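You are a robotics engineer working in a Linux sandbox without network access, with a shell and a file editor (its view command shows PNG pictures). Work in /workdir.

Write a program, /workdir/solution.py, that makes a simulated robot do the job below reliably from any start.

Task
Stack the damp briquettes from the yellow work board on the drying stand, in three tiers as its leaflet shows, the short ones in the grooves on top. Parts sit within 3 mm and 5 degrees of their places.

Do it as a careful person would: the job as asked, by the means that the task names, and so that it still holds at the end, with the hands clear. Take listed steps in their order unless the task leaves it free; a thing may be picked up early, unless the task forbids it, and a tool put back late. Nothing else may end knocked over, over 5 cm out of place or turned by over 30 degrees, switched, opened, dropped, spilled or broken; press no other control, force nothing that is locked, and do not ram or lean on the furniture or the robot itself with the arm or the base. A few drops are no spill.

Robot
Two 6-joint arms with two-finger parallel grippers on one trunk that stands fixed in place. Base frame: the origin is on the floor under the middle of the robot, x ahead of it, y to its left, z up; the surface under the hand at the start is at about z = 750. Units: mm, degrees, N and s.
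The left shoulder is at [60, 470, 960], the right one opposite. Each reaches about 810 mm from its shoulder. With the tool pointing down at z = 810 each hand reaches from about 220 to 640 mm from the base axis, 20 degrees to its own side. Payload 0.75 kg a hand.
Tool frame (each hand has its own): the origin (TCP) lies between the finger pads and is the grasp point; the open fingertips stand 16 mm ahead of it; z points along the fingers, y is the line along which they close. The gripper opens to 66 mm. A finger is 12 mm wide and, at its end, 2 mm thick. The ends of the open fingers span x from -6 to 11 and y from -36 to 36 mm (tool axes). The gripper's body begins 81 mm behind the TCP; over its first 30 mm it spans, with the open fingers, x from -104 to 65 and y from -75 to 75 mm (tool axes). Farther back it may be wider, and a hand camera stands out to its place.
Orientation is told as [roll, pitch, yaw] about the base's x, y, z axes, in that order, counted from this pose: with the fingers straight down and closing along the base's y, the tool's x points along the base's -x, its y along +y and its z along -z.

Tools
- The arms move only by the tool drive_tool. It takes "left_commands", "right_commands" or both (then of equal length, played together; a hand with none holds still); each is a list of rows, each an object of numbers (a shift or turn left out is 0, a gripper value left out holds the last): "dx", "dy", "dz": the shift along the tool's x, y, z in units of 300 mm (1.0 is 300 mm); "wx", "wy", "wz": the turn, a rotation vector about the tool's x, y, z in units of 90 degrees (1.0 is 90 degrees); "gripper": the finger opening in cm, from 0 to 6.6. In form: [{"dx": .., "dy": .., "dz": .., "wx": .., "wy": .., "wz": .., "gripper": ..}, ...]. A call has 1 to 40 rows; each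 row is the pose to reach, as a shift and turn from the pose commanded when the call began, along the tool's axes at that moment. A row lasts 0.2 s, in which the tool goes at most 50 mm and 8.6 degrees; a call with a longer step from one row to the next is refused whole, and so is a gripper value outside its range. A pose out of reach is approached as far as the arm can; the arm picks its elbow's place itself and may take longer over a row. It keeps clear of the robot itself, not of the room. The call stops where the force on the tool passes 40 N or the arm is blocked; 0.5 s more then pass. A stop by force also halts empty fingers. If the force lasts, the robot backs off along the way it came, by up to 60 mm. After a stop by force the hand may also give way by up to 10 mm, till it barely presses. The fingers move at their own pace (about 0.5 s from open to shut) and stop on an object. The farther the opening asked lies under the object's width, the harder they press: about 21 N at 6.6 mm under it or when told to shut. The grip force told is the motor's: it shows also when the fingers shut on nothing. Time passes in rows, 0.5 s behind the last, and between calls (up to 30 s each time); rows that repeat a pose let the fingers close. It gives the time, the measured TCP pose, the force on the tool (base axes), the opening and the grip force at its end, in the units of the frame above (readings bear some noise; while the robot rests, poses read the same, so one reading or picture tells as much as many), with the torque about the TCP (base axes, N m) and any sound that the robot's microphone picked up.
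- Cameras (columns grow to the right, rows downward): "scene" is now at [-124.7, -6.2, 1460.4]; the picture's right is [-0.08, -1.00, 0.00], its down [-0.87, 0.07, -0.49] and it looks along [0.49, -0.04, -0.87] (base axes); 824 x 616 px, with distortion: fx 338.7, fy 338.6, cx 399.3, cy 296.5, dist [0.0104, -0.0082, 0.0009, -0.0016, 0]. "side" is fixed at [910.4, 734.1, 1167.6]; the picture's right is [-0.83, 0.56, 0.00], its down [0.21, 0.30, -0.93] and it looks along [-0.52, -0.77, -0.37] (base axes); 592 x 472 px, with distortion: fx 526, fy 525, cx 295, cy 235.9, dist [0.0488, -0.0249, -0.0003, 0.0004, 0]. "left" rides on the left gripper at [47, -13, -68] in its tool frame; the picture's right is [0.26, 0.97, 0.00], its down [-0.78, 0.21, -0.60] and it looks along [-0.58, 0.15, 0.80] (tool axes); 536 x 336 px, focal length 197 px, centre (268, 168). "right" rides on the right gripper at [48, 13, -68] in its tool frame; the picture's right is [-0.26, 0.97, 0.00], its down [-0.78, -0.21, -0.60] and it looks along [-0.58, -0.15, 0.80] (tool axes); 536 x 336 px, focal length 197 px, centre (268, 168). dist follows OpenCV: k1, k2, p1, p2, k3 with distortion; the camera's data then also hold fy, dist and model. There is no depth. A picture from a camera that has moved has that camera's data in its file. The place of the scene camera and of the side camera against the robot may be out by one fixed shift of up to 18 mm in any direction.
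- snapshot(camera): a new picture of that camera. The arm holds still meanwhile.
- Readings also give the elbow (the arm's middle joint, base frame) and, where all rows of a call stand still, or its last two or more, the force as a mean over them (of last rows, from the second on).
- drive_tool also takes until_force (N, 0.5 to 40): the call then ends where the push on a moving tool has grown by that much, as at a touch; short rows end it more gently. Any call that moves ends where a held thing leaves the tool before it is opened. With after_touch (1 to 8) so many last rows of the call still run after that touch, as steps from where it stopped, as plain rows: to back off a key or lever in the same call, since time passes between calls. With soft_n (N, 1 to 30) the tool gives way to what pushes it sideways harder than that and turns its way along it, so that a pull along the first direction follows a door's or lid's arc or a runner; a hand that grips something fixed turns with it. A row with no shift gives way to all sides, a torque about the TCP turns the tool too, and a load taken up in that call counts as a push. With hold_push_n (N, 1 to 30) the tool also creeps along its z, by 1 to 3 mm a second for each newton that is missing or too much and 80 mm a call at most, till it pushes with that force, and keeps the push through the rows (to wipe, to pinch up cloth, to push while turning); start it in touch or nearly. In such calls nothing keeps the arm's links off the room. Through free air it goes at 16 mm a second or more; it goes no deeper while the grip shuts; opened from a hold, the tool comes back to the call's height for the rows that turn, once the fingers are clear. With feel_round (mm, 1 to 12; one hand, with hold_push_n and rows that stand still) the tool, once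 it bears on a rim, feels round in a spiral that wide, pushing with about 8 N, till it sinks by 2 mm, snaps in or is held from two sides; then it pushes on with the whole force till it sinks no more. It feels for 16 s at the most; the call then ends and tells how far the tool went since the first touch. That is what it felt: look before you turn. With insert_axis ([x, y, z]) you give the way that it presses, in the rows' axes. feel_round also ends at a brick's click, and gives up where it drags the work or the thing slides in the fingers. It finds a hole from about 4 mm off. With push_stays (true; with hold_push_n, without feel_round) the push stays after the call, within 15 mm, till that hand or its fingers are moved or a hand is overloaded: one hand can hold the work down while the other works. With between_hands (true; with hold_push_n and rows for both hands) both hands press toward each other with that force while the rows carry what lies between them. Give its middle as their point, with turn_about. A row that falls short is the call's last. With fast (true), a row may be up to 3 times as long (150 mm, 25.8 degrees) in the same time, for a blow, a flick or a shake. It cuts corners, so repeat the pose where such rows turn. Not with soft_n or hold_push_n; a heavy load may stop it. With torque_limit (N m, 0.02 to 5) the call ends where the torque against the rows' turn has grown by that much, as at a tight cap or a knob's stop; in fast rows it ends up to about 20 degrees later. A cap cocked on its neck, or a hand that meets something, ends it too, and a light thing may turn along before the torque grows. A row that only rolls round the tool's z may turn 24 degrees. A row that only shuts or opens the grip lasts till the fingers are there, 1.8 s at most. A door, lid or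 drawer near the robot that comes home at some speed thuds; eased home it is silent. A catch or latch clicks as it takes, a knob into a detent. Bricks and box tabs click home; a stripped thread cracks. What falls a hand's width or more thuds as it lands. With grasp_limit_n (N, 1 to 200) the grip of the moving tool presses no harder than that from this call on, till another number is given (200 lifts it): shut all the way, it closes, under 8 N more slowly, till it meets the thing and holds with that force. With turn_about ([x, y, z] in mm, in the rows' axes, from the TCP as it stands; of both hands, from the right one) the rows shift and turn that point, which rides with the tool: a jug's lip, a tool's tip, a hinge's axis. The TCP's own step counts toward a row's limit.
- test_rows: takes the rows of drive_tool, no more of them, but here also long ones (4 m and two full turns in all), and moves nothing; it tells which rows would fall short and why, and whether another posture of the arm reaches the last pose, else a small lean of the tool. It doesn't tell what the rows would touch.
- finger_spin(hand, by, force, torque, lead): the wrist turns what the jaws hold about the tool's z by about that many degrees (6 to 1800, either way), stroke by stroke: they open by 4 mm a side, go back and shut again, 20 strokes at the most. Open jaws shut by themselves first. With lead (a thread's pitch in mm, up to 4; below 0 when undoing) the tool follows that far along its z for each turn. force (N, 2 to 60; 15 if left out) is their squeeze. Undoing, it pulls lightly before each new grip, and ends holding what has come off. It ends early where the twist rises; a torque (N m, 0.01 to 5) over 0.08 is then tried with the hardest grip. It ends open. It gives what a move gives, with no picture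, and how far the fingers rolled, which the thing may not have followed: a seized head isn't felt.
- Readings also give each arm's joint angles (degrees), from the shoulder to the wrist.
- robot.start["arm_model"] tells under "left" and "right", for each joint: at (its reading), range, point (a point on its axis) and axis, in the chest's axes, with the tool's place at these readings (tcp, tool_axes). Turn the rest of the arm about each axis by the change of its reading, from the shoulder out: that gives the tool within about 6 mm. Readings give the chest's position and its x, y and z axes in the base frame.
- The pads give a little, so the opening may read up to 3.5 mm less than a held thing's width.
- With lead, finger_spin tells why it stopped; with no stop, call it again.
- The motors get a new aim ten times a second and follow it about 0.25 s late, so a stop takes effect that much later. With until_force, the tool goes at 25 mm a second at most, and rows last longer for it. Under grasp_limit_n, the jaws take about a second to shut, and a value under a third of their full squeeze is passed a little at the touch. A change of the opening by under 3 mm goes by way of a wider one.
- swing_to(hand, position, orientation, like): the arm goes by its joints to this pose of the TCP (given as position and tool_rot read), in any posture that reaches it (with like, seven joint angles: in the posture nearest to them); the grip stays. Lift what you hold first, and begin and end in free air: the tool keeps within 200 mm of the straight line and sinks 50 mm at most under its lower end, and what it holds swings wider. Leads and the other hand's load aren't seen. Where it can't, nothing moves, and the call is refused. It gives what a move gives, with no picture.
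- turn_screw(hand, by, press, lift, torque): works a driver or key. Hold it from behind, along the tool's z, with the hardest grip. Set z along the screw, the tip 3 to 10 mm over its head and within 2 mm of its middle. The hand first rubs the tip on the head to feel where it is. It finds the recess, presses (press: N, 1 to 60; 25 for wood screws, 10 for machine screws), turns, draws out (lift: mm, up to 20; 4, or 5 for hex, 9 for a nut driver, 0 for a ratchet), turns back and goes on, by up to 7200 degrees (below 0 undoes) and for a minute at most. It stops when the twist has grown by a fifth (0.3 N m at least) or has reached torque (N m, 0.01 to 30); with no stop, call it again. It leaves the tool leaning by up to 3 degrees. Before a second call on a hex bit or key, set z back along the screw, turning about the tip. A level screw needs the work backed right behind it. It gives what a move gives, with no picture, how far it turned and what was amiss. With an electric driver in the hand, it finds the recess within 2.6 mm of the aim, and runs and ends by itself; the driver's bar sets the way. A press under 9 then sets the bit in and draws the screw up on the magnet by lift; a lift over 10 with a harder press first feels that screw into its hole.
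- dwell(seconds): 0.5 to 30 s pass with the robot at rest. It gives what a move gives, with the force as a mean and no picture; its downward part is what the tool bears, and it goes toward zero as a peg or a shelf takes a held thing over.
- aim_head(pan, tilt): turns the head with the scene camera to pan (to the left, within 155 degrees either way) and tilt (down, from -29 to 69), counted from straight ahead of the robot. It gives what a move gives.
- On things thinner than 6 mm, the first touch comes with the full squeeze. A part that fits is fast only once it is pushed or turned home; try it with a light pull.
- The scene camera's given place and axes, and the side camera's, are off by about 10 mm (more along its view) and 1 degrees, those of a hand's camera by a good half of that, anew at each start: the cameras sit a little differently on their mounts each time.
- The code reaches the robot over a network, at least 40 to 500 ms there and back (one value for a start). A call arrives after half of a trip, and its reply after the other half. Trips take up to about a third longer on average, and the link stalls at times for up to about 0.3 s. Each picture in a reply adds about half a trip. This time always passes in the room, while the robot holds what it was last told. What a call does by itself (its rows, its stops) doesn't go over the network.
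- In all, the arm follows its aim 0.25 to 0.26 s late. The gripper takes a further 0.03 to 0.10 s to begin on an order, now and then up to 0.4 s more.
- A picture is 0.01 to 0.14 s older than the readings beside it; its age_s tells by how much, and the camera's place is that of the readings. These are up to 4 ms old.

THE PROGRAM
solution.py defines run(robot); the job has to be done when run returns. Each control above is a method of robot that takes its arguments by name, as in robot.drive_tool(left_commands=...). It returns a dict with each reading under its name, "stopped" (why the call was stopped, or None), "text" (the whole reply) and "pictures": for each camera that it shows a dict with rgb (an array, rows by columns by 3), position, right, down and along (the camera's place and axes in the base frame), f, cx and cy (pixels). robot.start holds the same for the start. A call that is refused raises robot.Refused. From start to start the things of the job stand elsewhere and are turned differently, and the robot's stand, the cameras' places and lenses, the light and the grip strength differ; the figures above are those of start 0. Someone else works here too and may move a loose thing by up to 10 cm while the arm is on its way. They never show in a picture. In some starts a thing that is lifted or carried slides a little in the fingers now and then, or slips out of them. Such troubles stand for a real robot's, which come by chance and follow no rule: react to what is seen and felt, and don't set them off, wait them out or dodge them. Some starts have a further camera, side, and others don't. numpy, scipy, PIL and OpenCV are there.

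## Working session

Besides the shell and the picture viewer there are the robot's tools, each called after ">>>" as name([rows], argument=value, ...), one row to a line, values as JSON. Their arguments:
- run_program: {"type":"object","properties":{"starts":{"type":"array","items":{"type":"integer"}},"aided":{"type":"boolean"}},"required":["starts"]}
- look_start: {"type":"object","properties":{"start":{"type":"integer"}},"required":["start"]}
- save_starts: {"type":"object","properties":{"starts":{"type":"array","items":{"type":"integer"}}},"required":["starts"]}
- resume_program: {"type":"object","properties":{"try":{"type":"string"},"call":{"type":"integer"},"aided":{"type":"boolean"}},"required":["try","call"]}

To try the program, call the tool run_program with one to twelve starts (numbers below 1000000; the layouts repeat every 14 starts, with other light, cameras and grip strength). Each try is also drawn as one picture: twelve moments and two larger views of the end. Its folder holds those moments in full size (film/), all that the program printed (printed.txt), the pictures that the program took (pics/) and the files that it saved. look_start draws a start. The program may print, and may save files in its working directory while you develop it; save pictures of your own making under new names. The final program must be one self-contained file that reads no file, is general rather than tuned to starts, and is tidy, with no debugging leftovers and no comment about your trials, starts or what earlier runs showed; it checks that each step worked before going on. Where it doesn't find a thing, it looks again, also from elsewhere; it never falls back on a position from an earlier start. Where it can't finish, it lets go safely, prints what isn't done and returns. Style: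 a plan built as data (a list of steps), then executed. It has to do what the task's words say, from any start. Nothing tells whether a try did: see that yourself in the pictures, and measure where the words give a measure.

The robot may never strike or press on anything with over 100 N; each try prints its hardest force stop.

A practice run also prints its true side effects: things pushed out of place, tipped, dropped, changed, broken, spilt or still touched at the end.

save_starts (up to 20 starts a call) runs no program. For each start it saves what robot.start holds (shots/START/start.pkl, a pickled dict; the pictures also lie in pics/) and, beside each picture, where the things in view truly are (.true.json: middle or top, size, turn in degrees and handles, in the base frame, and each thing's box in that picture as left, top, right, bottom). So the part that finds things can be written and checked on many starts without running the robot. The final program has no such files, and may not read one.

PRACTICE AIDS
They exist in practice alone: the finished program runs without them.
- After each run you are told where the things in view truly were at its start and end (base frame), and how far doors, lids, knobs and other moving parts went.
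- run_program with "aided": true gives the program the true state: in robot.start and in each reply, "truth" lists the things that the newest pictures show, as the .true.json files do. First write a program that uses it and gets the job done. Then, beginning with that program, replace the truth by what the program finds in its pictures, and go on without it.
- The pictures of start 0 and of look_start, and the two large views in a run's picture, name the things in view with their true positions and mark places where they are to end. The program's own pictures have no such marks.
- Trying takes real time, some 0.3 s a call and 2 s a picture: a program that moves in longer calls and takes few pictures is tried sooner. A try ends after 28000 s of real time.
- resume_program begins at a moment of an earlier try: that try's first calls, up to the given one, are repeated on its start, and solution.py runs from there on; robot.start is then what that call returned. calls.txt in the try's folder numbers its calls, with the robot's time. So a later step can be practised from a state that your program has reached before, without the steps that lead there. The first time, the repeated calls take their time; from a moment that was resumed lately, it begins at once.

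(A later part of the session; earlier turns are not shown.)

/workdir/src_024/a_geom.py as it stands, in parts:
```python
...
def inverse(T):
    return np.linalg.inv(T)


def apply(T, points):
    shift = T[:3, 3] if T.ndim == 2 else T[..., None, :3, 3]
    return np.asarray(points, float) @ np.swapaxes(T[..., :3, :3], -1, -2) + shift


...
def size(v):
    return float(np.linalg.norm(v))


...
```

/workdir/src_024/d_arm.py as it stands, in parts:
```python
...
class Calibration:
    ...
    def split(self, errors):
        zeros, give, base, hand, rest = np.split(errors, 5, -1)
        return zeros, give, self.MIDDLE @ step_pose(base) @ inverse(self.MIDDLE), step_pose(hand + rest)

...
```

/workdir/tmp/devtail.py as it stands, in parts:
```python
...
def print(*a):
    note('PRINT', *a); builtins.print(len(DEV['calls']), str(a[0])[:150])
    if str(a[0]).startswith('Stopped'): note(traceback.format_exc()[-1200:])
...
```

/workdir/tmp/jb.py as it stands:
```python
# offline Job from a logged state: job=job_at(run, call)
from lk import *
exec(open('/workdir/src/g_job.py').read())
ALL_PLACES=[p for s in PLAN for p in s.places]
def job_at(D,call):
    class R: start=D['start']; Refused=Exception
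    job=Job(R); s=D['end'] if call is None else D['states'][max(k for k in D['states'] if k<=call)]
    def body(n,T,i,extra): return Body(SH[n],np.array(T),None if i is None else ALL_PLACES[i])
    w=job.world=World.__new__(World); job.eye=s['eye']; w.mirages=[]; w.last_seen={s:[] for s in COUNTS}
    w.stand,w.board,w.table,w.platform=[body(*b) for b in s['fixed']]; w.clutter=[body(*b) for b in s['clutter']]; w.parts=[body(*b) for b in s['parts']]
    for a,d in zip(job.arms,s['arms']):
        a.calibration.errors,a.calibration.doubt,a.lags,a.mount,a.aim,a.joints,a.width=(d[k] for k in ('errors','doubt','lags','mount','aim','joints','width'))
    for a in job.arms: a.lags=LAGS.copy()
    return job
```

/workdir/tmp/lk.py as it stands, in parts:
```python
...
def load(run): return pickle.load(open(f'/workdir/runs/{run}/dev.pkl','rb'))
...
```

```bash
cd /workdir; awk '$1>=385' runs/024_start325/log.txt | head -150 | cut -c1-215
```

```text
385 628    grip (0, 16) 34.2 14.0
386 629     drive l 4 miss 0.2 0.8 -2.3 0.3 -0.0 -0.0 dq -0.02 -2.53 -0.99 -0.00 3.52 -0.01 err 0.01 0.31 -0.14 0.14 0.14 0.01 F 1 -2 -4
387 629   fit#261 step -0.1 0.2 -0.0 0.0 0.0 -0.0 | st77/89 bo100/44 RA74/24 RA100/23 sh100/17 0.1s
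387 629    inhand 84/79 at 203.0 -54.5 46.3 | 4.3 -0.0 3.2 axis -1.000 -0.000 0.000 up -0.00 -0.00 -1.00 w 34.2
387 629 PUT left long  306 204 917 hd 2 place z 0.00 0.00 -1.00 grip 4.3 0.0 3.2 q -49 22 93 3 64 -44
388 636     drive l 17 miss 2.1 -0.9 0.6 -0.2 -0.3 0.1 dq 20.74 -45.94 49.65 -0.02 -6.59 -39.59 err 0.09 0.10 -0.26 0.10 -0.22 -0.00 F 5 -5 -0
389 636   fit#263 step -0.1 0.1 0.1 0.0 -0.0 0.0 | st98/48 bo95/57 RA93/72 RA98/17 RA96/9 RA92/108 LO100/13 LO97/30 LO78/22 LO79/19 0.8s
389 636    inhand 84/63 at -26.0 2.6 187.0 | 3.9 -0.0 3.8 axis -1.000 -0.000 -0.009 up 0.01 -0.00 -1.00 w 34.2
390 638     drive l 4 miss 0.9 -0.9 1.0 -0.0 -0.2 -0.0 dq 0.11 1.68 2.60 -0.56 -3.51 0.35 err -0.06 0.08 -0.31 0.11 0.11 -0.07 F 0 -1 2
391 639     drive l 1 miss 0.8 -0.9 -0.7 -0.1 0.0 -0.1 dq 0.04 0.41 0.41 -0.07 -0.37 0.04 err 0.02 0.23 -0.19 -0.06 -0.08 0.15 F -1 0 0
392 640     drive l 1 miss -0.3 -0.1 1.0 0.0 0.0 -0.2 dq 0.00 -0.17 0.15 0.00 0.12 -0.08 err -0.04 -0.08 -0.11 0.00 0.23 0.16 F 4 -5 -2
393 641     drive l 1 miss 0.1 -0.4 0.7 -0.0 -0.1 0.2 dq 0.05 0.03 0.16 0.00 -0.29 -0.14 err -0.07 -0.05 -0.08 0.07 0.04 -0.31 F -1 0 1
394 641   fit#265 step -0.1 -0.1 -0.0 -0.0 0.0 -0.0 | st98/51 bo100/66 RA93/29 RA100/19 RA97/14 RA95/139 LO76/24 LO100/8 LO89/18 LO95/36 LO87/15 LO75/20 0.4s
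394 641    inhand 87/62 at -26.6 -1.4 160.8 | 5.5 0.1 3.0 axis -1.000 -0.000 -0.011 up 0.01 0.00 -1.00 w 34.2
395 643     drive l 1 miss -0.5 -0.9 0.0 -0.0 -0.0 0.2 dq 0.19 0.17 0.10 0.00 -0.36 0.36 err -0.14 0.03 -0.04 0.00 -0.03 -0.32 F 1 -0 1
396 644     drive l 1 miss 0.1 -0.4 0.0 -0.0 0.1 0.1 dq 0.15 0.00 0.05 0.00 0.00 0.33 err 0.00 0.06 -0.09 -0.08 0.05 -0.05 F 3 -3 -0
397 644   fit#267 step 0.1 -0.0 0.0 -0.0 -0.0 0.0 | st94/52 bo100/63 RA93/28 RA98/16 RA96/11 RA94/116 LO87/22 LO100/9 LO94/17 LO94/22 LO92/13 LO75/16 0.3s
397 644    inhand 88/64 at -26.5 -0.0 159.0 | 5.6 0.1 3.0 axis -1.000 0.002 -0.010 up 0.01 0.00 -1.00 w 34.2
398 646    grip (42.2,) 42.2 0.1
399 648     drive l 6 miss -1.6 1.3 -0.1 -0.2 -0.1 -0.3 dq -0.01 -2.59 -4.59 -0.00 7.18 -0.01 err -0.02 -0.50 0.69 -0.04 -0.41 0.25 F 0 -2 -3
400 648   fit#269 step -0.1 0.0 0.2 -0.0 -0.0 0.0 | st100/51 bo98/80 RA92/102 RA91/13 RA100/11 RA93/126 LO95/25 lo88/77 LO83/34 LO89/28 LO93/14 LO75/7 0.7s
400 648 PLACED LO 0.3 -0.6 0.0 0.2d lags -0.06 -0.20 -0.36 -0.07 -0.18 -0.22 0.23 -0.07 0.17 0.18 0.15 0.07
401 653     drive l 19 miss 0.4 0.2 -0.2 0.0 -0.1 -0.2 dq 85.39 -28.53 7.60 -2.28 21.52 79.90 err 0.03 0.03 0.01 -0.06 -0.12 0.23 F 3 4 1
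401 653 SCENE
402 653   fit#271 step 0.0 0.0 0.0 0.0 0.0 0.0 | lo100/30 sh100/31 sh100/21 0.0s
402 653 SURVEY [1, 2, 0] cpu 66
402 653 TAKE right long  664 -51 767 hd -28  z 0.64 0.14 -0.75 grip 24.8 0.0 9.4 q 40 80 28 -29 37 -81
404 666     drive r 33 miss -0.8 -1.0 -1.0 -0.4 -0.2 -0.1 dq 81.57 73.72 -41.41 -35.71 -65.90 -32.34 err 0.11 -0.07 0.41 -0.94 0.02 0.78 F 1 2 3
405 666   fit#273 step 0.5 -0.0 0.0 0.0 0.0 -0.1 | bo100/48 lo84/81 0.1s
406 668     drive r 5 miss 1.3 -0.6 -0.2 -0.0 -0.0 -0.1 dq -0.88 8.82 -11.64 2.91 2.15 -2.95 err -0.11 0.20 -0.37 0.11 0.16 -0.20 F -9 -7 2
407 668   fit#278 step 0.2 -0.1 0.3 -0.0 0.0 0.0 | bo100/40 lo89/79 0.0s
408 670     drive r 4 miss 0.1 -0.3 0.3 -0.0 0.1 -0.1 dq -0.90 7.55 -10.74 3.01 2.12 -4.18 err -0.02 0.02 -0.16 0.15 0.25 -0.10 F -10 -9 2
409 671     drive r 1 miss -1.2 -0.2 1.1 -0.3 0.1 -0.2 dq -0.15 0.32 -0.04 0.00 -0.89 0.00 err 0.14 -0.18 0.07 -0.18 0.53 0.18 F -10 -8 4
410 672     drive r 1 miss 0.4 -0.1 1.5 0.0 0.0 -0.1 dq -0.12 0.20 -0.04 -0.03 -0.61 0.00 err -0.01 -0.04 -0.23 0.13 0.29 -0.08 F -5 -3 2
411 673     drive r 1 miss 0.7 1.1 1.4 -0.0 -0.4 0.5 dq 0.00 0.14 0.00 0.00 -0.16 -0.03 err 0.01 -0.10 0.10 -0.21 -0.46 -0.31 F 1 1 2
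412 675    grip (0, 16) 34.5 14.2
413 677     drive r 4 miss -0.6 -0.6 -4.1 -0.2 0.2 0.1 dq -0.01 -3.38 0.89 1.60 2.13 -2.05 err -0.01 0.30 0.09 -0.04 -0.11 -0.05 F 13 10 -4
414 677   fit#279 step 0.3 -0.1 0.4 -0.0 0.1 -0.0 | bo100/36 0.0s
414 677    inhand 88/58 at 236.9 348.6 34.4 | 16.9 -0.1 20.8 axis -0.864 -0.002 -0.503 up 0.50 0.00 -0.86 w 34.5
414 677 PUT right long  256 -28 777 hd 121  z -0.26 0.43 -0.86 grip 25.0 0.2 9.5 q 51 44 95 47 38 78
416 689     drive r 37 miss -0.2 -0.5 -0.6 0.2 0.1 0.0 dq 10.58 -36.30 63.82 73.03 3.93 163.20 err -0.09 0.03 0.18 0.41 -0.05 -0.48 F 1 2 1
417 689   fit#281 step -0.7 -0.4 -0.1 0.0 -0.1 -0.0 | st100/58 bo100/19 0.0s
417 689    inhand 80/46 at 205.2 -55.7 46.3 | 16.3 0.0 20.7 axis -0.861 -0.009 -0.508 up 0.51 0.00 -0.86 w 34.5
418 691     drive r 4 miss 0.5 -1.4 -1.5 -0.3 -0.0 -0.3 dq 0.09 3.42 -0.20 2.95 -2.13 -3.97 err -0.06 0.07 0.16 -0.21 -0.21 0.32 F -2 -3 2
419 692     drive r 1 miss 0.1 -0.7 -0.6 0.1 0.3 -0.0 dq 0.27 0.28 -0.06 0.06 -0.51 -0.12 err -0.17 0.10 0.06 0.32 0.16 -0.35 F -1 -2 1
420 692   fit#283 step 0.1 -0.0 -0.0 -0.0 0.0 -0.0 |  0.0s
420 692    inhand 88/51 at 203.8 -56.1 19.3 | 16.6 0.1 20.3 axis -0.864 -0.013 -0.504 up 0.50 0.00 -0.86 w 34.5
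421 693    grip (42.5,) 42.5 0.0
422 695     drive r 5 miss 0.9 1.0 2.3 0.2 -0.5 -0.2 dq -2.67 -5.56 1.41 -3.68 4.27 2.38 err 0.08 -0.37 0.06 -0.08 -0.36 0.20 F 4 5 -4
423 695   fit#285 step 0.2 -0.5 -0.0 0.1 0.0 -0.0 | st100/33 bo100/39 lo91/77 sh100/12 0.0s
423 695 PLACED  lags -0.14 -0.28 -0.19 0.07 -0.06 0.14 0.28 -0.01 0.28 -0.09 0.18 -0.12
425 701     drive r 22 miss -0.3 0.6 1.6 -0.0 -0.4 -0.5 dq -88.05 -49.38 -1.93 -43.19 55.33 -120.58 err -0.15 -0.27 -0.09 0.26 0.06 0.38 F 1 -1 -2
425 701 SCENE
426 701   fit#286 step 0.0 0.0 0.0 0.0 0.0 0.0 | lo100/38 sh100/29 sh100/19 0.0s
426 701 SURVEY [1, 2, 0] cpu 74
426 701 TAKE left long  260 -26 777 hd -61  z 0.01 -0.01 -1.00 grip 3.8 0.0 5.0 q -69 64 48 3 66 -2
428 710     drive l 31 miss -0.3 -0.7 1.9 -0.4 -0.4 -0.1 dq -106.28 67.64 -51.04 2.81 -18.19 -38.87 err -0.12 -0.40 0.38 0.20 -0.45 -0.10 F 0 -1 2
429 710   fit#288 step 0.5 0.2 -0.1 0.0 0.0 -0.0 | st97/76 bo98/66 RA100/21 RA94/21 RA100/24 RA86/19 lo99/82 sh100/11 sh100/28 0.2s
430 712     drive l 6 miss -1.1 2.0 -1.5 0.3 0.0 -0.2 dq 0.30 3.41 1.94 -0.14 -4.85 0.05 err -0.06 -0.18 0.66 0.10 -0.19 0.06 F -1 1 2
431 712   fit#293 step -0.3 -0.0 0.3 -0.0 0.0 0.0 | st88/88 bo100/52 RA95/26 RA95/30 lo94/87 sh100/12 sh100/22 0.2s
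432 714     drive l 4 miss 0.4 1.0 -1.3 0.1 0.1 0.1 dq 0.08 2.59 0.80 -0.07 -3.90 0.13 err 0.10 0.04 0.20 -0.06 -0.13 0.02 F 2 -2 2
433 715     drive l 1 miss 0.0 0.5 -1.8 0.1 0.2 -0.2 dq -0.08 0.16 0.00 0.00 -0.36 0.00 err 0.06 0.20 -0.03 -0.11 0.02 0.32 F 1 -1 1
434 716     drive l 1 miss -0.6 0.3 0.9 0.3 0.1 -0.0 dq 0.00 -0.12 -0.06 0.00 0.05 -0.10 err -0.05 0.06 -0.33 -0.01 0.60 -0.02 F 2 -5 -3
435 718    grip (0, 16) 35.2 13.8
436 719     drive l 4 miss 0.0 0.3 -0.6 -0.1 0.0 -0.1 dq -0.02 -2.61 -0.99 -0.01 3.60 0.00 err 0.03 -0.10 0.31 -0.05 -0.32 0.17 F 1 -2 -5
437 719   fit#294 step 0.1 0.0 -0.2 -0.0 -0.0 -0.0 | st89/79 bo100/48 RA95/26 RA95/29 sh100/15 0.1s
437 719    inhand 94/81 at 200.5 -50.4 48.9 | 2.6 0.1 6.8 axis -1.000 0.001 0.015 up -0.02 0.00 -1.00 w 35.2
437 719 PUT left long  307 150 916 hd 2 place z 0.02 0.00 -1.00 grip 2.5 -0.1 6.9 q -54 28 83 3 67 -49
439 727     drive l 20 miss 0.8 -0.5 1.1 -0.1 -0.2 -0.0 dq 14.90 -34.57 31.76 0.81 3.19 -47.93 err 0.02 -0.02 -0.18 0.05 0.02 0.04 F 0 -1 2
440 727   fit#296 step -0.2 0.1 -0.1 0.0 -0.0 0.1 | st96/71 bo100/73 RA97/45 RA93/17 RA97/88 LO100/12 LO100/15 LO83/15 LO100/12 LO86/15 LO82/32 LO85/46 LO79/14 LO94/38 LO75/8 LO89/9 0.6s
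440 727    inhand 93/66 at 27.5 1.5 187.9 | 2.2 0.1 7.1 axis -1.000 0.002 0.015 up -0.02 0.00 -1.00 w 35.2
441 729     drive l 4 miss -0.1 -1.3 1.4 -0.1 -0.1 0.2 dq -0.06 1.36 2.96 -0.07 -4.10 -0.17 err -0.16 -0.00 -0.27 0.09 0.14 -0.38 F 2 -0 2
442 730     drive l 1 miss -0.2 -0.8 0.4 0.1 0.1 0.1 dq 0.12 0.44 0.38 0.00 -0.37 0.29 err -0.08 0.13 -0.28 -0.04 0.26 -0.16 F 0 -1 2
443 732     drive l 1 miss -0.3 -0.7 0.5 -0.0 -0.0 0.1 dq 0.09 -0.04 0.18 0.00 -0.13 0.19 err -0.09 0.02 -0.13 0.00 0.10 -0.20 F 3 -5 -2
444 732     drive l 1 miss -0.3 -0.5 0.6 0.0 0.0 0.1 dq 0.09 -0.04 0.16 0.00 -0.14 0.19 err -0.08 0.00 -0.12 -0.00 0.14 -0.18 F 3 -5 -2
445 732   fit#298 step 0.3 0.0 -0.0 -0.1 -0.0 -0.0 | st96/78 bo100/67 RA98/25 RA100/31 RA95/92 LO100/13 LO100/14 LO71/12 LO100/13 LO83/13 LO69/18 LO95/19 LO95/19 LO82/34 LO77/10 0.4s
445 732    inhand 84/64 at 27.5 -0.8 160.1 | 2.3 0.1 6.8 axis -1.000 0.003 0.022 up -0.02 0.00 -1.00 w 35.2
446 734     drive l 1 miss -0.4 -0.2 0.8 0.1 0.0 -0.2 dq 0.04 0.00 0.21 0.20 -0.33 0.13 err -0.07 -0.04 -0.10 0.02 0.18 0.14 F 2 -3 0
447 734   fit#300 step -0.1 0.0 -0.0 -0.0 -0.0 -0.0 | st94/78 bo100/68 RA98/23 RA95/26 RA97/89 LO100/14 LO100/16 LO84/14 LO100/12 LO80/10 LO86/19 LO94/18 LO85/20 LO80/29 LO74/7 0.3s
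447 734    inhand 87/65 at 27.2 -0.4 160.1 | 2.5 0.1 6.5 axis -1.000 0.003 0.025 up -0.03 0.00 -1.00 w 35.2
448 736    grip (43.2,) 43.2 0.0
449 738     drive l 6 miss -0.7 0.1 0.4 -0.0 0.3 -0.1 dq -0.13 -2.24 -4.67 -0.05 6.91 0.04 err 0.05 -0.03 -0.03 -0.25 0.20 0.18 F 1 -2 -4
450 738   fit#302 step -0.2 -0.0 0.2 0.0 -0.0 -0.0 | st97/79 bo100/97 RA96/71 RA98/21 RA79/7 RA96/116 LO100/13 LO100/14 LO73/12 LO100/12 LO81/15 lo88/67 LO81/34 LO97/48 LO89/19 LO95/45 0.6s
450 738 PRINT third tier: the long briquette does not sit in its place
450 738 PRINT a long briquette has been pushed out of its place
452 744     drive l 21 miss -1.2 -0.6 0.9 0.3 -0.2 -0.1 dq 91.32 -35.50 18.30 -3.41 17.99 85.80 err -0.02 -0.45 0.20 0.12 -0.09 0.08 F 3 2 1
452 744 SCENE
453 744   fit#304 step 0.0 0.0 0.0 0.0 0.0 0.0 | sh100/28 sh100/19 0.0s
453 744 SURVEY [2, 2, 0] cpu 80
453 744 TAKE left long  307 153 917 hd 2  z 0.00 0.00 -1.00 grip 3.8 0.0 9.0 q -54 28 84 3 68 131
455 752     drive l 29 miss -1.2 -2.3 -1.1 0.0 0.1 -0.3 dq -91.29 33.78 -22.14 2.59 -12.05 93.77 err -0.28 0.30 -0.20 -0.08 -0.01 0.04 F -4 5 -3
456 752   fit#306 step 0.0 -0.1 0.1 -0.1 -0.0 0.1 | st100/41 bo100/53 RA96/80 RA63/10 RA88/69 LO78/9 lo78/53 lo90/36 LO93/30 LO97/46 0.6s
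457 755     drive l 6 miss 0.3 0.3 0.9 0.1 -0.1 0.0 dq 0.28 1.33 5.92 0.41 -7.39 -0.34 err 0.01 -0.04 -0.12 0.11 0.20 -0.04 F -0 -0 3
458 755   fit#307 step -0.2 -0.1 0.1 -0.0 -0.1 0.0 | st98/55 bo100/38 RA91/91 RA100/12 RA93/47 LO90/10 LO100/13 LO93/14 lo77/57 lo86/31 LO93/30 LO97/39 LO71/14 0.6s
459 757     drive l 5 miss 0.6 0.2 -0.1 -0.1 -0.0 0.2 dq 0.16 1.96 3.36 -0.08 -5.36 0.35 err 0.10 -0.01 0.03 -0.04 -0.09 -0.12 F 1 -1 3
460 758     drive l 1 miss 0.1 0.6 -0.0 -0.2 -0.0 -0.2 dq -0.09 0.27 0.14 0.00 -0.20 0.07 err 0.10 -0.17 0.25 -0.08 -0.25 0.35 F 0 -0 3
461 760    grip (0, 16) 34.5 13.7
462 762     drive l 4 miss -1.0 0.6 -2.6 0.3 0.2 -0.3 dq -0.02 -1.77 -3.41 -0.02 5.19 0.03 err -0.05 0.15 0.29 -0.02 -0.10 0.23 F -0 -1 -5
463 762   fit#308 step -0.1 0.2 -0.0 -0.0 -0.0 0.0 | st99/62 bo100/40 RA90/90 RA95/19 RA91/32 LO100/12 LO76/10 LO100/15 LO92/9 lo83/30 LO96/24 LO92/13 LO97/42 LO75/13 0.6s
463 762    inhand 82/26 at 23.1 -1.1 185.4 | 2.1 0.0 9.2 axis -1.000 -0.000 -0.022 up 0.02 0.00 -1.00 w 34.5
463 762 PUT left long  306 204 917 hd 2 place z -0.02 -0.00 -1.00 grip 2.3 -0.0 9.1 q -48 22 92 1 66 -43
465 770     drive l 29 miss 1.0 -1.4 5.1 -0.8 -0.4 -0.5 dq 5.75 -6.27 8.46 -1.42 -1.80 -174.34 err 0.10 -0.55 -0.29 -0.28 -0.05 0.66 F 4 -5 4
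466 770   fit#310 step 0.0 0.2 0.1 0.0 -0.0 -0.0 | st99/60 bo96/73 RA93/86 RA95/15 RA89/10 RA93/116 LO100/11 LO88/20 lo79/12 LO93/39 LO94/34 LO59/7 0.6s
466 770    inhand 82/63 at -25.5 2.3 191.2 | 0.7 -0.0 10.1 axis -1.000 -0.002 -0.027 up 0.03 0.00 -1.00 w 34.5
467 772     drive l 4 miss 3.1 -3.9 14.0 -1.4 -1.4 -0.1 dq -0.16 2.06 2.90 0.14 -3.84 -0.67 err -0.08 -1.28 -1.10 0.01 0.42 0.02 F 0 -1 26
468 774     drive l 1 miss 3.7 -4.0 16.9 -1.8 -1.7 0.0 dq 0.07 1.64 1.25 0.00 -0.60 -0.03 err -0.03 -1.69 -1.14 -0.00 0.39 -0.02 F -2 1 34
469 775     drive l 1 miss 3.9 -3.8 16.7 -1.7 -1.6 0.1 dq 0.03 1.64 1.21 0.00 -0.51 0.00 err 0.01 -1.63 -1.19 0.00 0.47 -0.06 F -4 2 38
470 776     drive l 1 miss 3.5 -3.5 16.8 -1.7 -1.6 0.1 dq 0.00 1.62 1.20 0.03 -0.49 0.07 err 0.02 -1.71 -1.10 -0.03 0.48 -0.05 F -2 2 37
471 776   fit#312 step 0.2 -0.0 -0.1 0.0 -0.0 0.0 | st97/59 bo84/69 RA93/58 RA98/20 RA90/135 LO100/12 LO85/19 LO100/14 lo74/14 LO97/38 LO66/23 LO91/12 0.4s
471 776    inhand 82/53 at -23.7 3.3 191.3 | 0.7 -0.2 -4.3 axis -1.000 -0.005 0.002 up -0.00 -0.00 -1.00 w 31.0
472 778 STOP stopped in row 2 (left hand): the force on the tool passed its limit at 46 N (the readings are from after the stop); the commanded pose is now the measured one ['324 179 944', '-1 1 6', '238 -620 1105',
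474 780 PRINT third tier: the left arm was stopped: stopped in row 2 (left hand): the force on the tool passed its limit at 46 N (the readings are from after the stop); the commanded pose is now the measured one
475 784     drive l 19 miss 0.8 0.7 -8.5 -0.5 1.0 -0.1 dq 85.41 -27.77 11.03 -1.27 17.79 79.71 err -0.17 0.85 0.93 0.20 -0.69 -0.07 F 3 3 0
475 784 SCENE
476 784   fit#329 step 0.0 0.0 0.0 0.0 0.0 0.0 | sh100/30 sh100/24 0.0s
476 784 SURVEY [2, 2, 0] cpu 84
476 784 PRINT third tier: no hand can bring the long briquette there
476 784 PRINT third tier: no hand can bring the long briquette there
476 784 PRINT third tier: no hand can bring the long briquette there
476 784 SCENE
477 784   fit#331 step 0.0 0.0 0.0 0.0 0.0 0.0 | sh100/31 sh100/24 0.0s
477 784 SURVEY [2, 2, 0] cpu 217
477 784 PRINT third tier: no hand can bring the long briquette there
477 784 PRINT third tier: no hand can bring the long briquette there
477 784 PRINT third tier: no hand can bring the long briquette there
477 784 SCENE
478 784   fit#333 step 0.0 0.0 0.0 0.0 0.0 0.0 | sh100/31 sh100/24 0.0s
478 784 SURVEY [2, 2, 0] cpu 366
478 784 PRINT third tier: no hand can bring the long briquette there
478 784 PRINT third tier: no hand can bring the long briquette there
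478 784 PRINT third tier: no hand can bring the long briquette there
478 784 SCENE
479 784   fit#335 step 0.0 0.0 0.0 0.0 0.0 0.0 | sh100/29 sh100/24 0.0s
479 784 SURVEY [2, 2, 0] cpu 515
479 784 PRINT third tier: no hand can bring the long briquette there
479 784 PRINT third tier: no hand can bring the long briquette there
479 784 PRINT third tier: no hand can bring the long briquette there
479 784 SCENE
480 784   fit#337 step 0.0 0.0 0.0 0.0 0.0 0.0 | sh100/30 sh100/25 0.0s
480 784 SURVEY [2, 2, 0] cpu 661
480 784 PRINT third tier: no hand can bring the long briquette there
480 784 PRINT third tier: no hand can bring the long briquette there
480 784 PRINT Stopped: the third tier makes no headway.
480 784 Traceback (most recent call last):
  File "solution.py", line 1855, in run
    job.stack()
    ~~~~~~~~~^^
  File "solution.py", line 1828, in stack
    raise Trouble(f"the {steps[0].name} makes no headway")
<run_path>.Trouble: the third tier makes no headway
```

View /workdir/runs/024_start325/film.png

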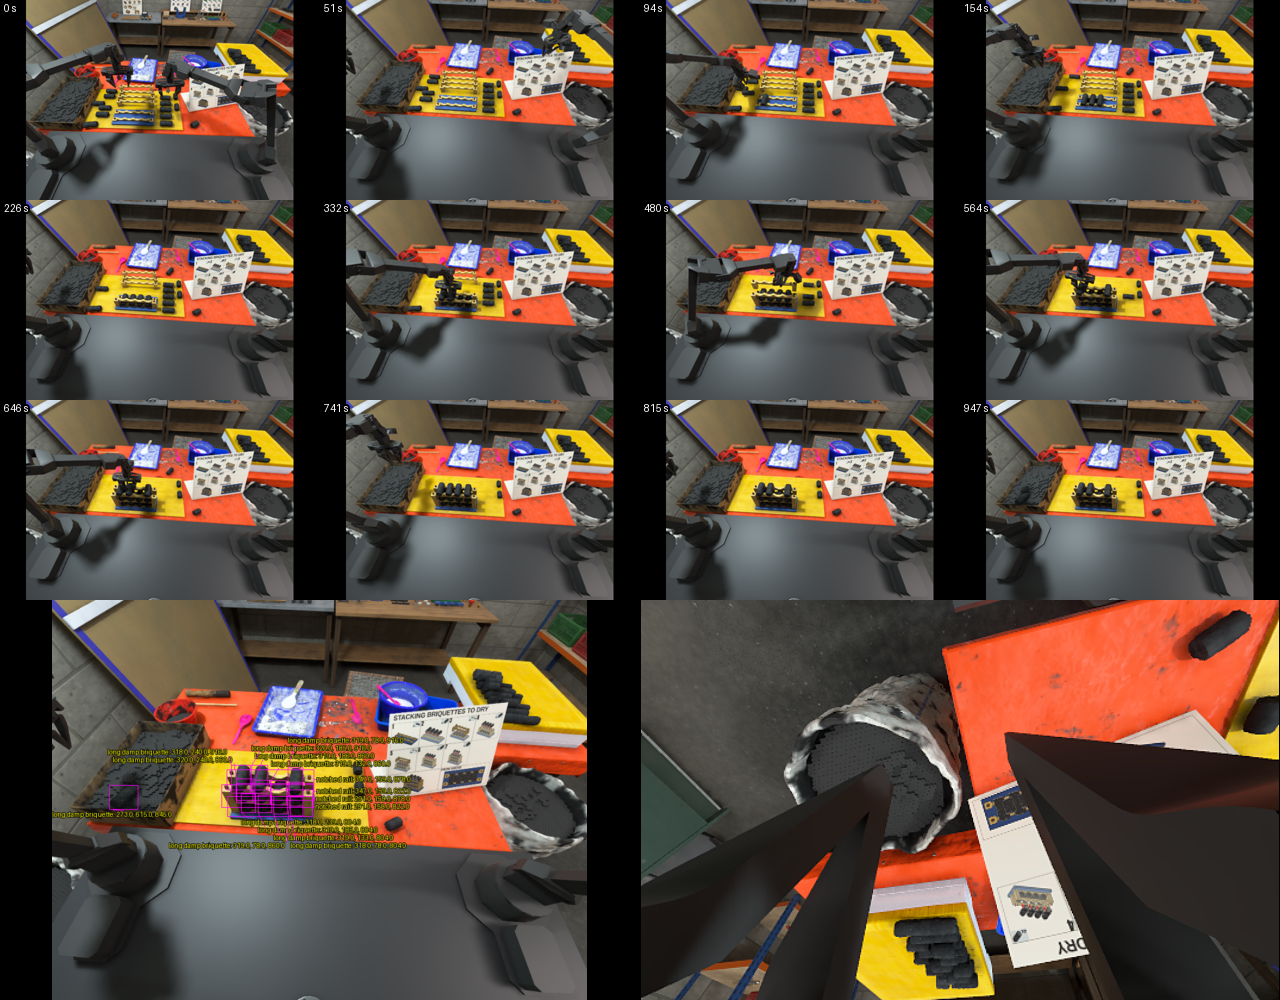

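```bash
cd /workdir/tmp; cat > q33.py <<'EOF'
# truth of stacked longs around "does not sit"/"pushed" prints
from jb import *
import re
np.set_printoptions(precision=1,suppress=True,linewidth=200)
for run in sys.argv[1:]:
    D=load(run)
    ev=[(int(l.split()[0]),l) for l in D['log'] if 'PRINT' in l and ('does not sit' in l or 'pushed' in l) and 'short' not in l]
    for c,l in ev:
        print(run,l)
        rep=D['calls'][c-1][2]; tr=rep.get('truth') or D['calls'][c][2].get('truth')
        rails=[t['centre'] for t in tr if 'rail' in t['name'] and t['centre'][2]>810]; sx,sy=np.mean(rails,0)[:2] if rails else (0,0)
        top=max(t['centre'][2] for t in tr if 'long' in t['name'])
        print('   truth',[(round(t['centre'][0]-sx,1),round(t['centre'][1]-sy,1),t['centre'][2],t['yaw'],t['tilt']) for t in tr if 'long' in t['name'] and t['centre'][2]>top-10])
        job=job_at(D,c); S=job.world.stand.pose
        for n,L in enumerate(D['looks']):
            if L['call']==c:
                print('   fit',n,[(apply(inverse(S),b[1][:3,3]).round(1).tolist(),apply(inverse(S),b[2][:3,3]).round(1).tolist(),'%.2f/%d'%(b[5],b[6])) for b in L['bodies'] if b[0].startswith('long') and b[3] and b[2][2,3]>top-10])
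EOF
OMP_NUM_THREADS=1 python3 q33.py 024_start325 024_start318 024_start323 024_start327 2>&1 | cut -c1-420
```

```text
024_start325 450 738 PRINT third tier: the long briquette does not sit in its place
   truth [(np.float64(-1.0), np.float64(81.2), 916.0, -179.0, 0), (np.float64(0.0), np.float64(27.2), 916.0, 1.0, 0), (np.float64(0.0), np.float64(-80.8), 916.0, -1.0, 30), (np.float64(-1.0), np.float64(-23.8), 917.0, -179.0, 5)]
   fit 302 [([27.2, -0.4, 158.5], [24.2, -1.2, 158.9], '0.88/67'), ([-26.6, -3.7, 157.5], [-26.4, -3.4, 157.5], '0.81/34'), ([-80.6, -0.4, 157.4], [-80.9, -0.6, 157.5], '0.97/48'), ([81.3, 0.6, 157.5], [81.0, 0.6, 157.5], '0.95/45')]
   fit 303 [([27.0, 0.0, 157.5], [24.3, -0.4, 157.6], '0.86/67')]
024_start325 450 738 PRINT a long briquette has been pushed out of its place
   truth [(np.float64(-1.0), np.float64(81.2), 916.0, -179.0, 0), (np.float64(0.0), np.float64(27.2), 916.0, 1.0, 0), (np.float64(0.0), np.float64(-80.8), 916.0, -1.0, 30), (np.float64(-1.0), np.float64(-23.8), 917.0, -179.0, 5)]
   fit 302 [([27.2, -0.4, 158.5], [24.2, -1.2, 158.9], '0.88/67'), ([-26.6, -3.7, 157.5], [-26.4, -3.4, 157.5], '0.81/34'), ([-80.6, -0.4, 157.4], [-80.9, -0.6, 157.5], '0.97/48'), ([81.3, 0.6, 157.5], [81.0, 0.6, 157.5], '0.95/45')]
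   fit 303 [([27.0, 0.0, 157.5], [24.3, -0.4, 157.6], '0.86/67')]
024_start318 424 790 PRINT third tier: the long briquette does not sit in its place
   truth [(np.float64(-1.2), np.float64(26.0), 916.0, -180.0, 30), (np.float64(-0.2), np.float64(81.0), 916.0, -180.0, 0), (np.float64(-1.2), np.float64(-81.0), 916.0, 0.0, 30), (np.float64(-1.2), np.float64(-25.0), 917.0, 0.0, 64)]
   fit 290 [([26.5, -0.8, 156.2], [24.8, -0.8, 157.2], '0.99/72'), ([-26.3, -0.3, 157.5], [-25.8, -0.3, 157.4], '0.91/35'), ([-81.4, 0.1, 157.5], [-81.4, 0.1, 157.5], '0.90/31'), ([80.8, -0.6, 157.6], [80.8, -0.4, 157.6], '0.96/44')]
   fit 291 [([27.0, 0.0, 157.5], [24.9, -0.8, 157.4], '1.00/70')]
024_start323 378 684 PRINT third tier: the long briquette does not sit in its place
   truth [(np.float64(-2.2), np.float64(26.2), 916.0, -178.0, 28), (np.float64(-0.2), np.float64(-80.8), 916.0, -180.0, 30)]
   fit 278 [([-26.4, -0.1, 157.1], [-26.2, -1.5, 157.4], '0.73/61'), ([81.2, -0.6, 157.6], [80.9, -0.6, 157.5], '0.69/6')]
   fit 279 [([-27.0, 0.0, 157.5], [-26.3, -1.6, 157.5], '0.69/60')]
024_start327 180 302 PRINT second tier: the long briquette does not sit in its place
   truth [(np.float64(2.0), np.float64(80.0), 860.0, -180.0, 0)]
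   fit 129 [([-80.5, -0.5, 102.6], [-80.3, 2.0, 102.4], '0.84/88')]
   fit 130 [([-81.0, 0.0, 101.5], [-80.3, 2.3, 101.7], '0.82/86')]
024_start327 352 579 PRINT third tier: the long briquette does not sit in its place
   truth [(np.float64(1.0), np.float64(-81.5), 916.0, -180.0, 0)]
   fit 250 [([80.9, -0.6, 156.9], [81.2, -2.2, 158.8], '0.79/78')]
```

```bash
cd /workdir; grep -c "" runs/02[0-4]*/printed.txt | wc -l; cat runs/0{17,18,19,20,21,23,24}_*/printed.txt | sed 's/^[0-9]* //; s/^[a-z ]*: //' | cut -c1-70 | sort | uniq -c | sort -rn; grep -l "pushed" runs/0{17,18,19,20,21,23,24}_*/printed.txt; cd tmp; cat > q34.py <<'EOF'
# estimated vs true offset of stacked top-tier longs at each look
from jb import *
np.set_printoptions(precision=1,suppress=True,linewidth=200)
D=load('024_start325'); job=job_at(D,450); S=job.world.stand.pose
for n,L in enumerate(D['looks']):
    if 398<=L['call']<=458:
        for b in L['bodies']:
            p=apply(inverse(S),b[2][:3,3])
            if b[0].startswith('long') and b[3] and size(p-(-27,0,157.5))<8: print(n,L['call'],apply(inverse(S),b[1][:3,3]),p,'%.2f/%d'%(b[5],b[6]))
EOF
OMP_NUM_THREADS=1 python3 q34.py
```

```text
60
     73 All briquettes are stacked.
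     35 the long briquette does not sit in its place
     33 it is not clear how the short briquette sits in the hand
     14 the rail is not where it seemed to be
     14 no hand can bring the long briquette there
     11 no hand can bring the rail there
     10 no hand reaches a short briquette
      8 no hand reaches a rail
      5 the short briquette is not where it seemed to be
      5 the right arm has no free way
      4 the short briquette does not sit in its place
      3 a long briquette has been pushed out of its place
      2 the right arm was stopped: stopped in row 5 (right hand): the force on
      2 the long briquette has turned in the hand
      2 the long briquette could not be brought home
      2 the fingers did not close properly on the rail
      2 Stopped: the third tier makes no headway.
      2 Stopped: the first pair of rails makes no headway.
      2 Not done: first pair of rails, second tier, second pair of rails, thir
      1 the right arm was stopped: stopped in row 2 (right hand): the force on
      1 the right arm was stopped: stopped in row 13 (right hand): the held th
      1 the rail could not be brought home
      1 the left hand's picture does not show what was expected
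      1 the left arm was stopped: stopped in row 2 (left hand): the force on t
      1 the left arm was stopped: its fingers are empty
      1 the fingers did not close properly on the short briquette
      1 something is in the way of the hand that reaches for the short briquet
      1 Stopped: the second pair of rails makes no headway.
      1 Stopped: the right hand's camera does not find the stand.
      1 Stopped: the outer grooves makes no headway.
      1 Not done: third tier, outer grooves.
      1 Not done: third tier, middle groove, outer grooves.
      1 Not done: second pair of rails, third tier, middle groove, outer groov
      1 Not done: outer grooves.
      1 Not done: first tier, first pair of rails, second tier, second pair of
runs/019_start121/printed.txt
runs/020_start164/printed.txt
runs/024_start325/printed.txt
269 400 [-26.5  -0.  157.4] [-26.7  -0.8 157.6] 0.88/77
270 400 [-27.    0.  157.5] [-26.7  -0.6 157.5] 0.85/74
296 440 [-26.7  -0.6 157.5] [-26.7  -2.8 157.5] 0.82/32
298 445 [-26.7  -2.8 157.5] [-26.9  -3.7 157.5] 0.69/18
300 447 [-26.9  -3.7 157.5] [-26.6  -3.7 157.5] 0.86/19
302 450 [-26.6  -3.7 157.5] [-26.4  -3.4 157.5] 0.81/34
306 456 [-26.4  -3.4 157.5] [-26.8   0.8 158. ] 0.90/36
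307 458 [-26.8   0.8 158. ] [-26.9   0.4 157.7] 0.86/31
```

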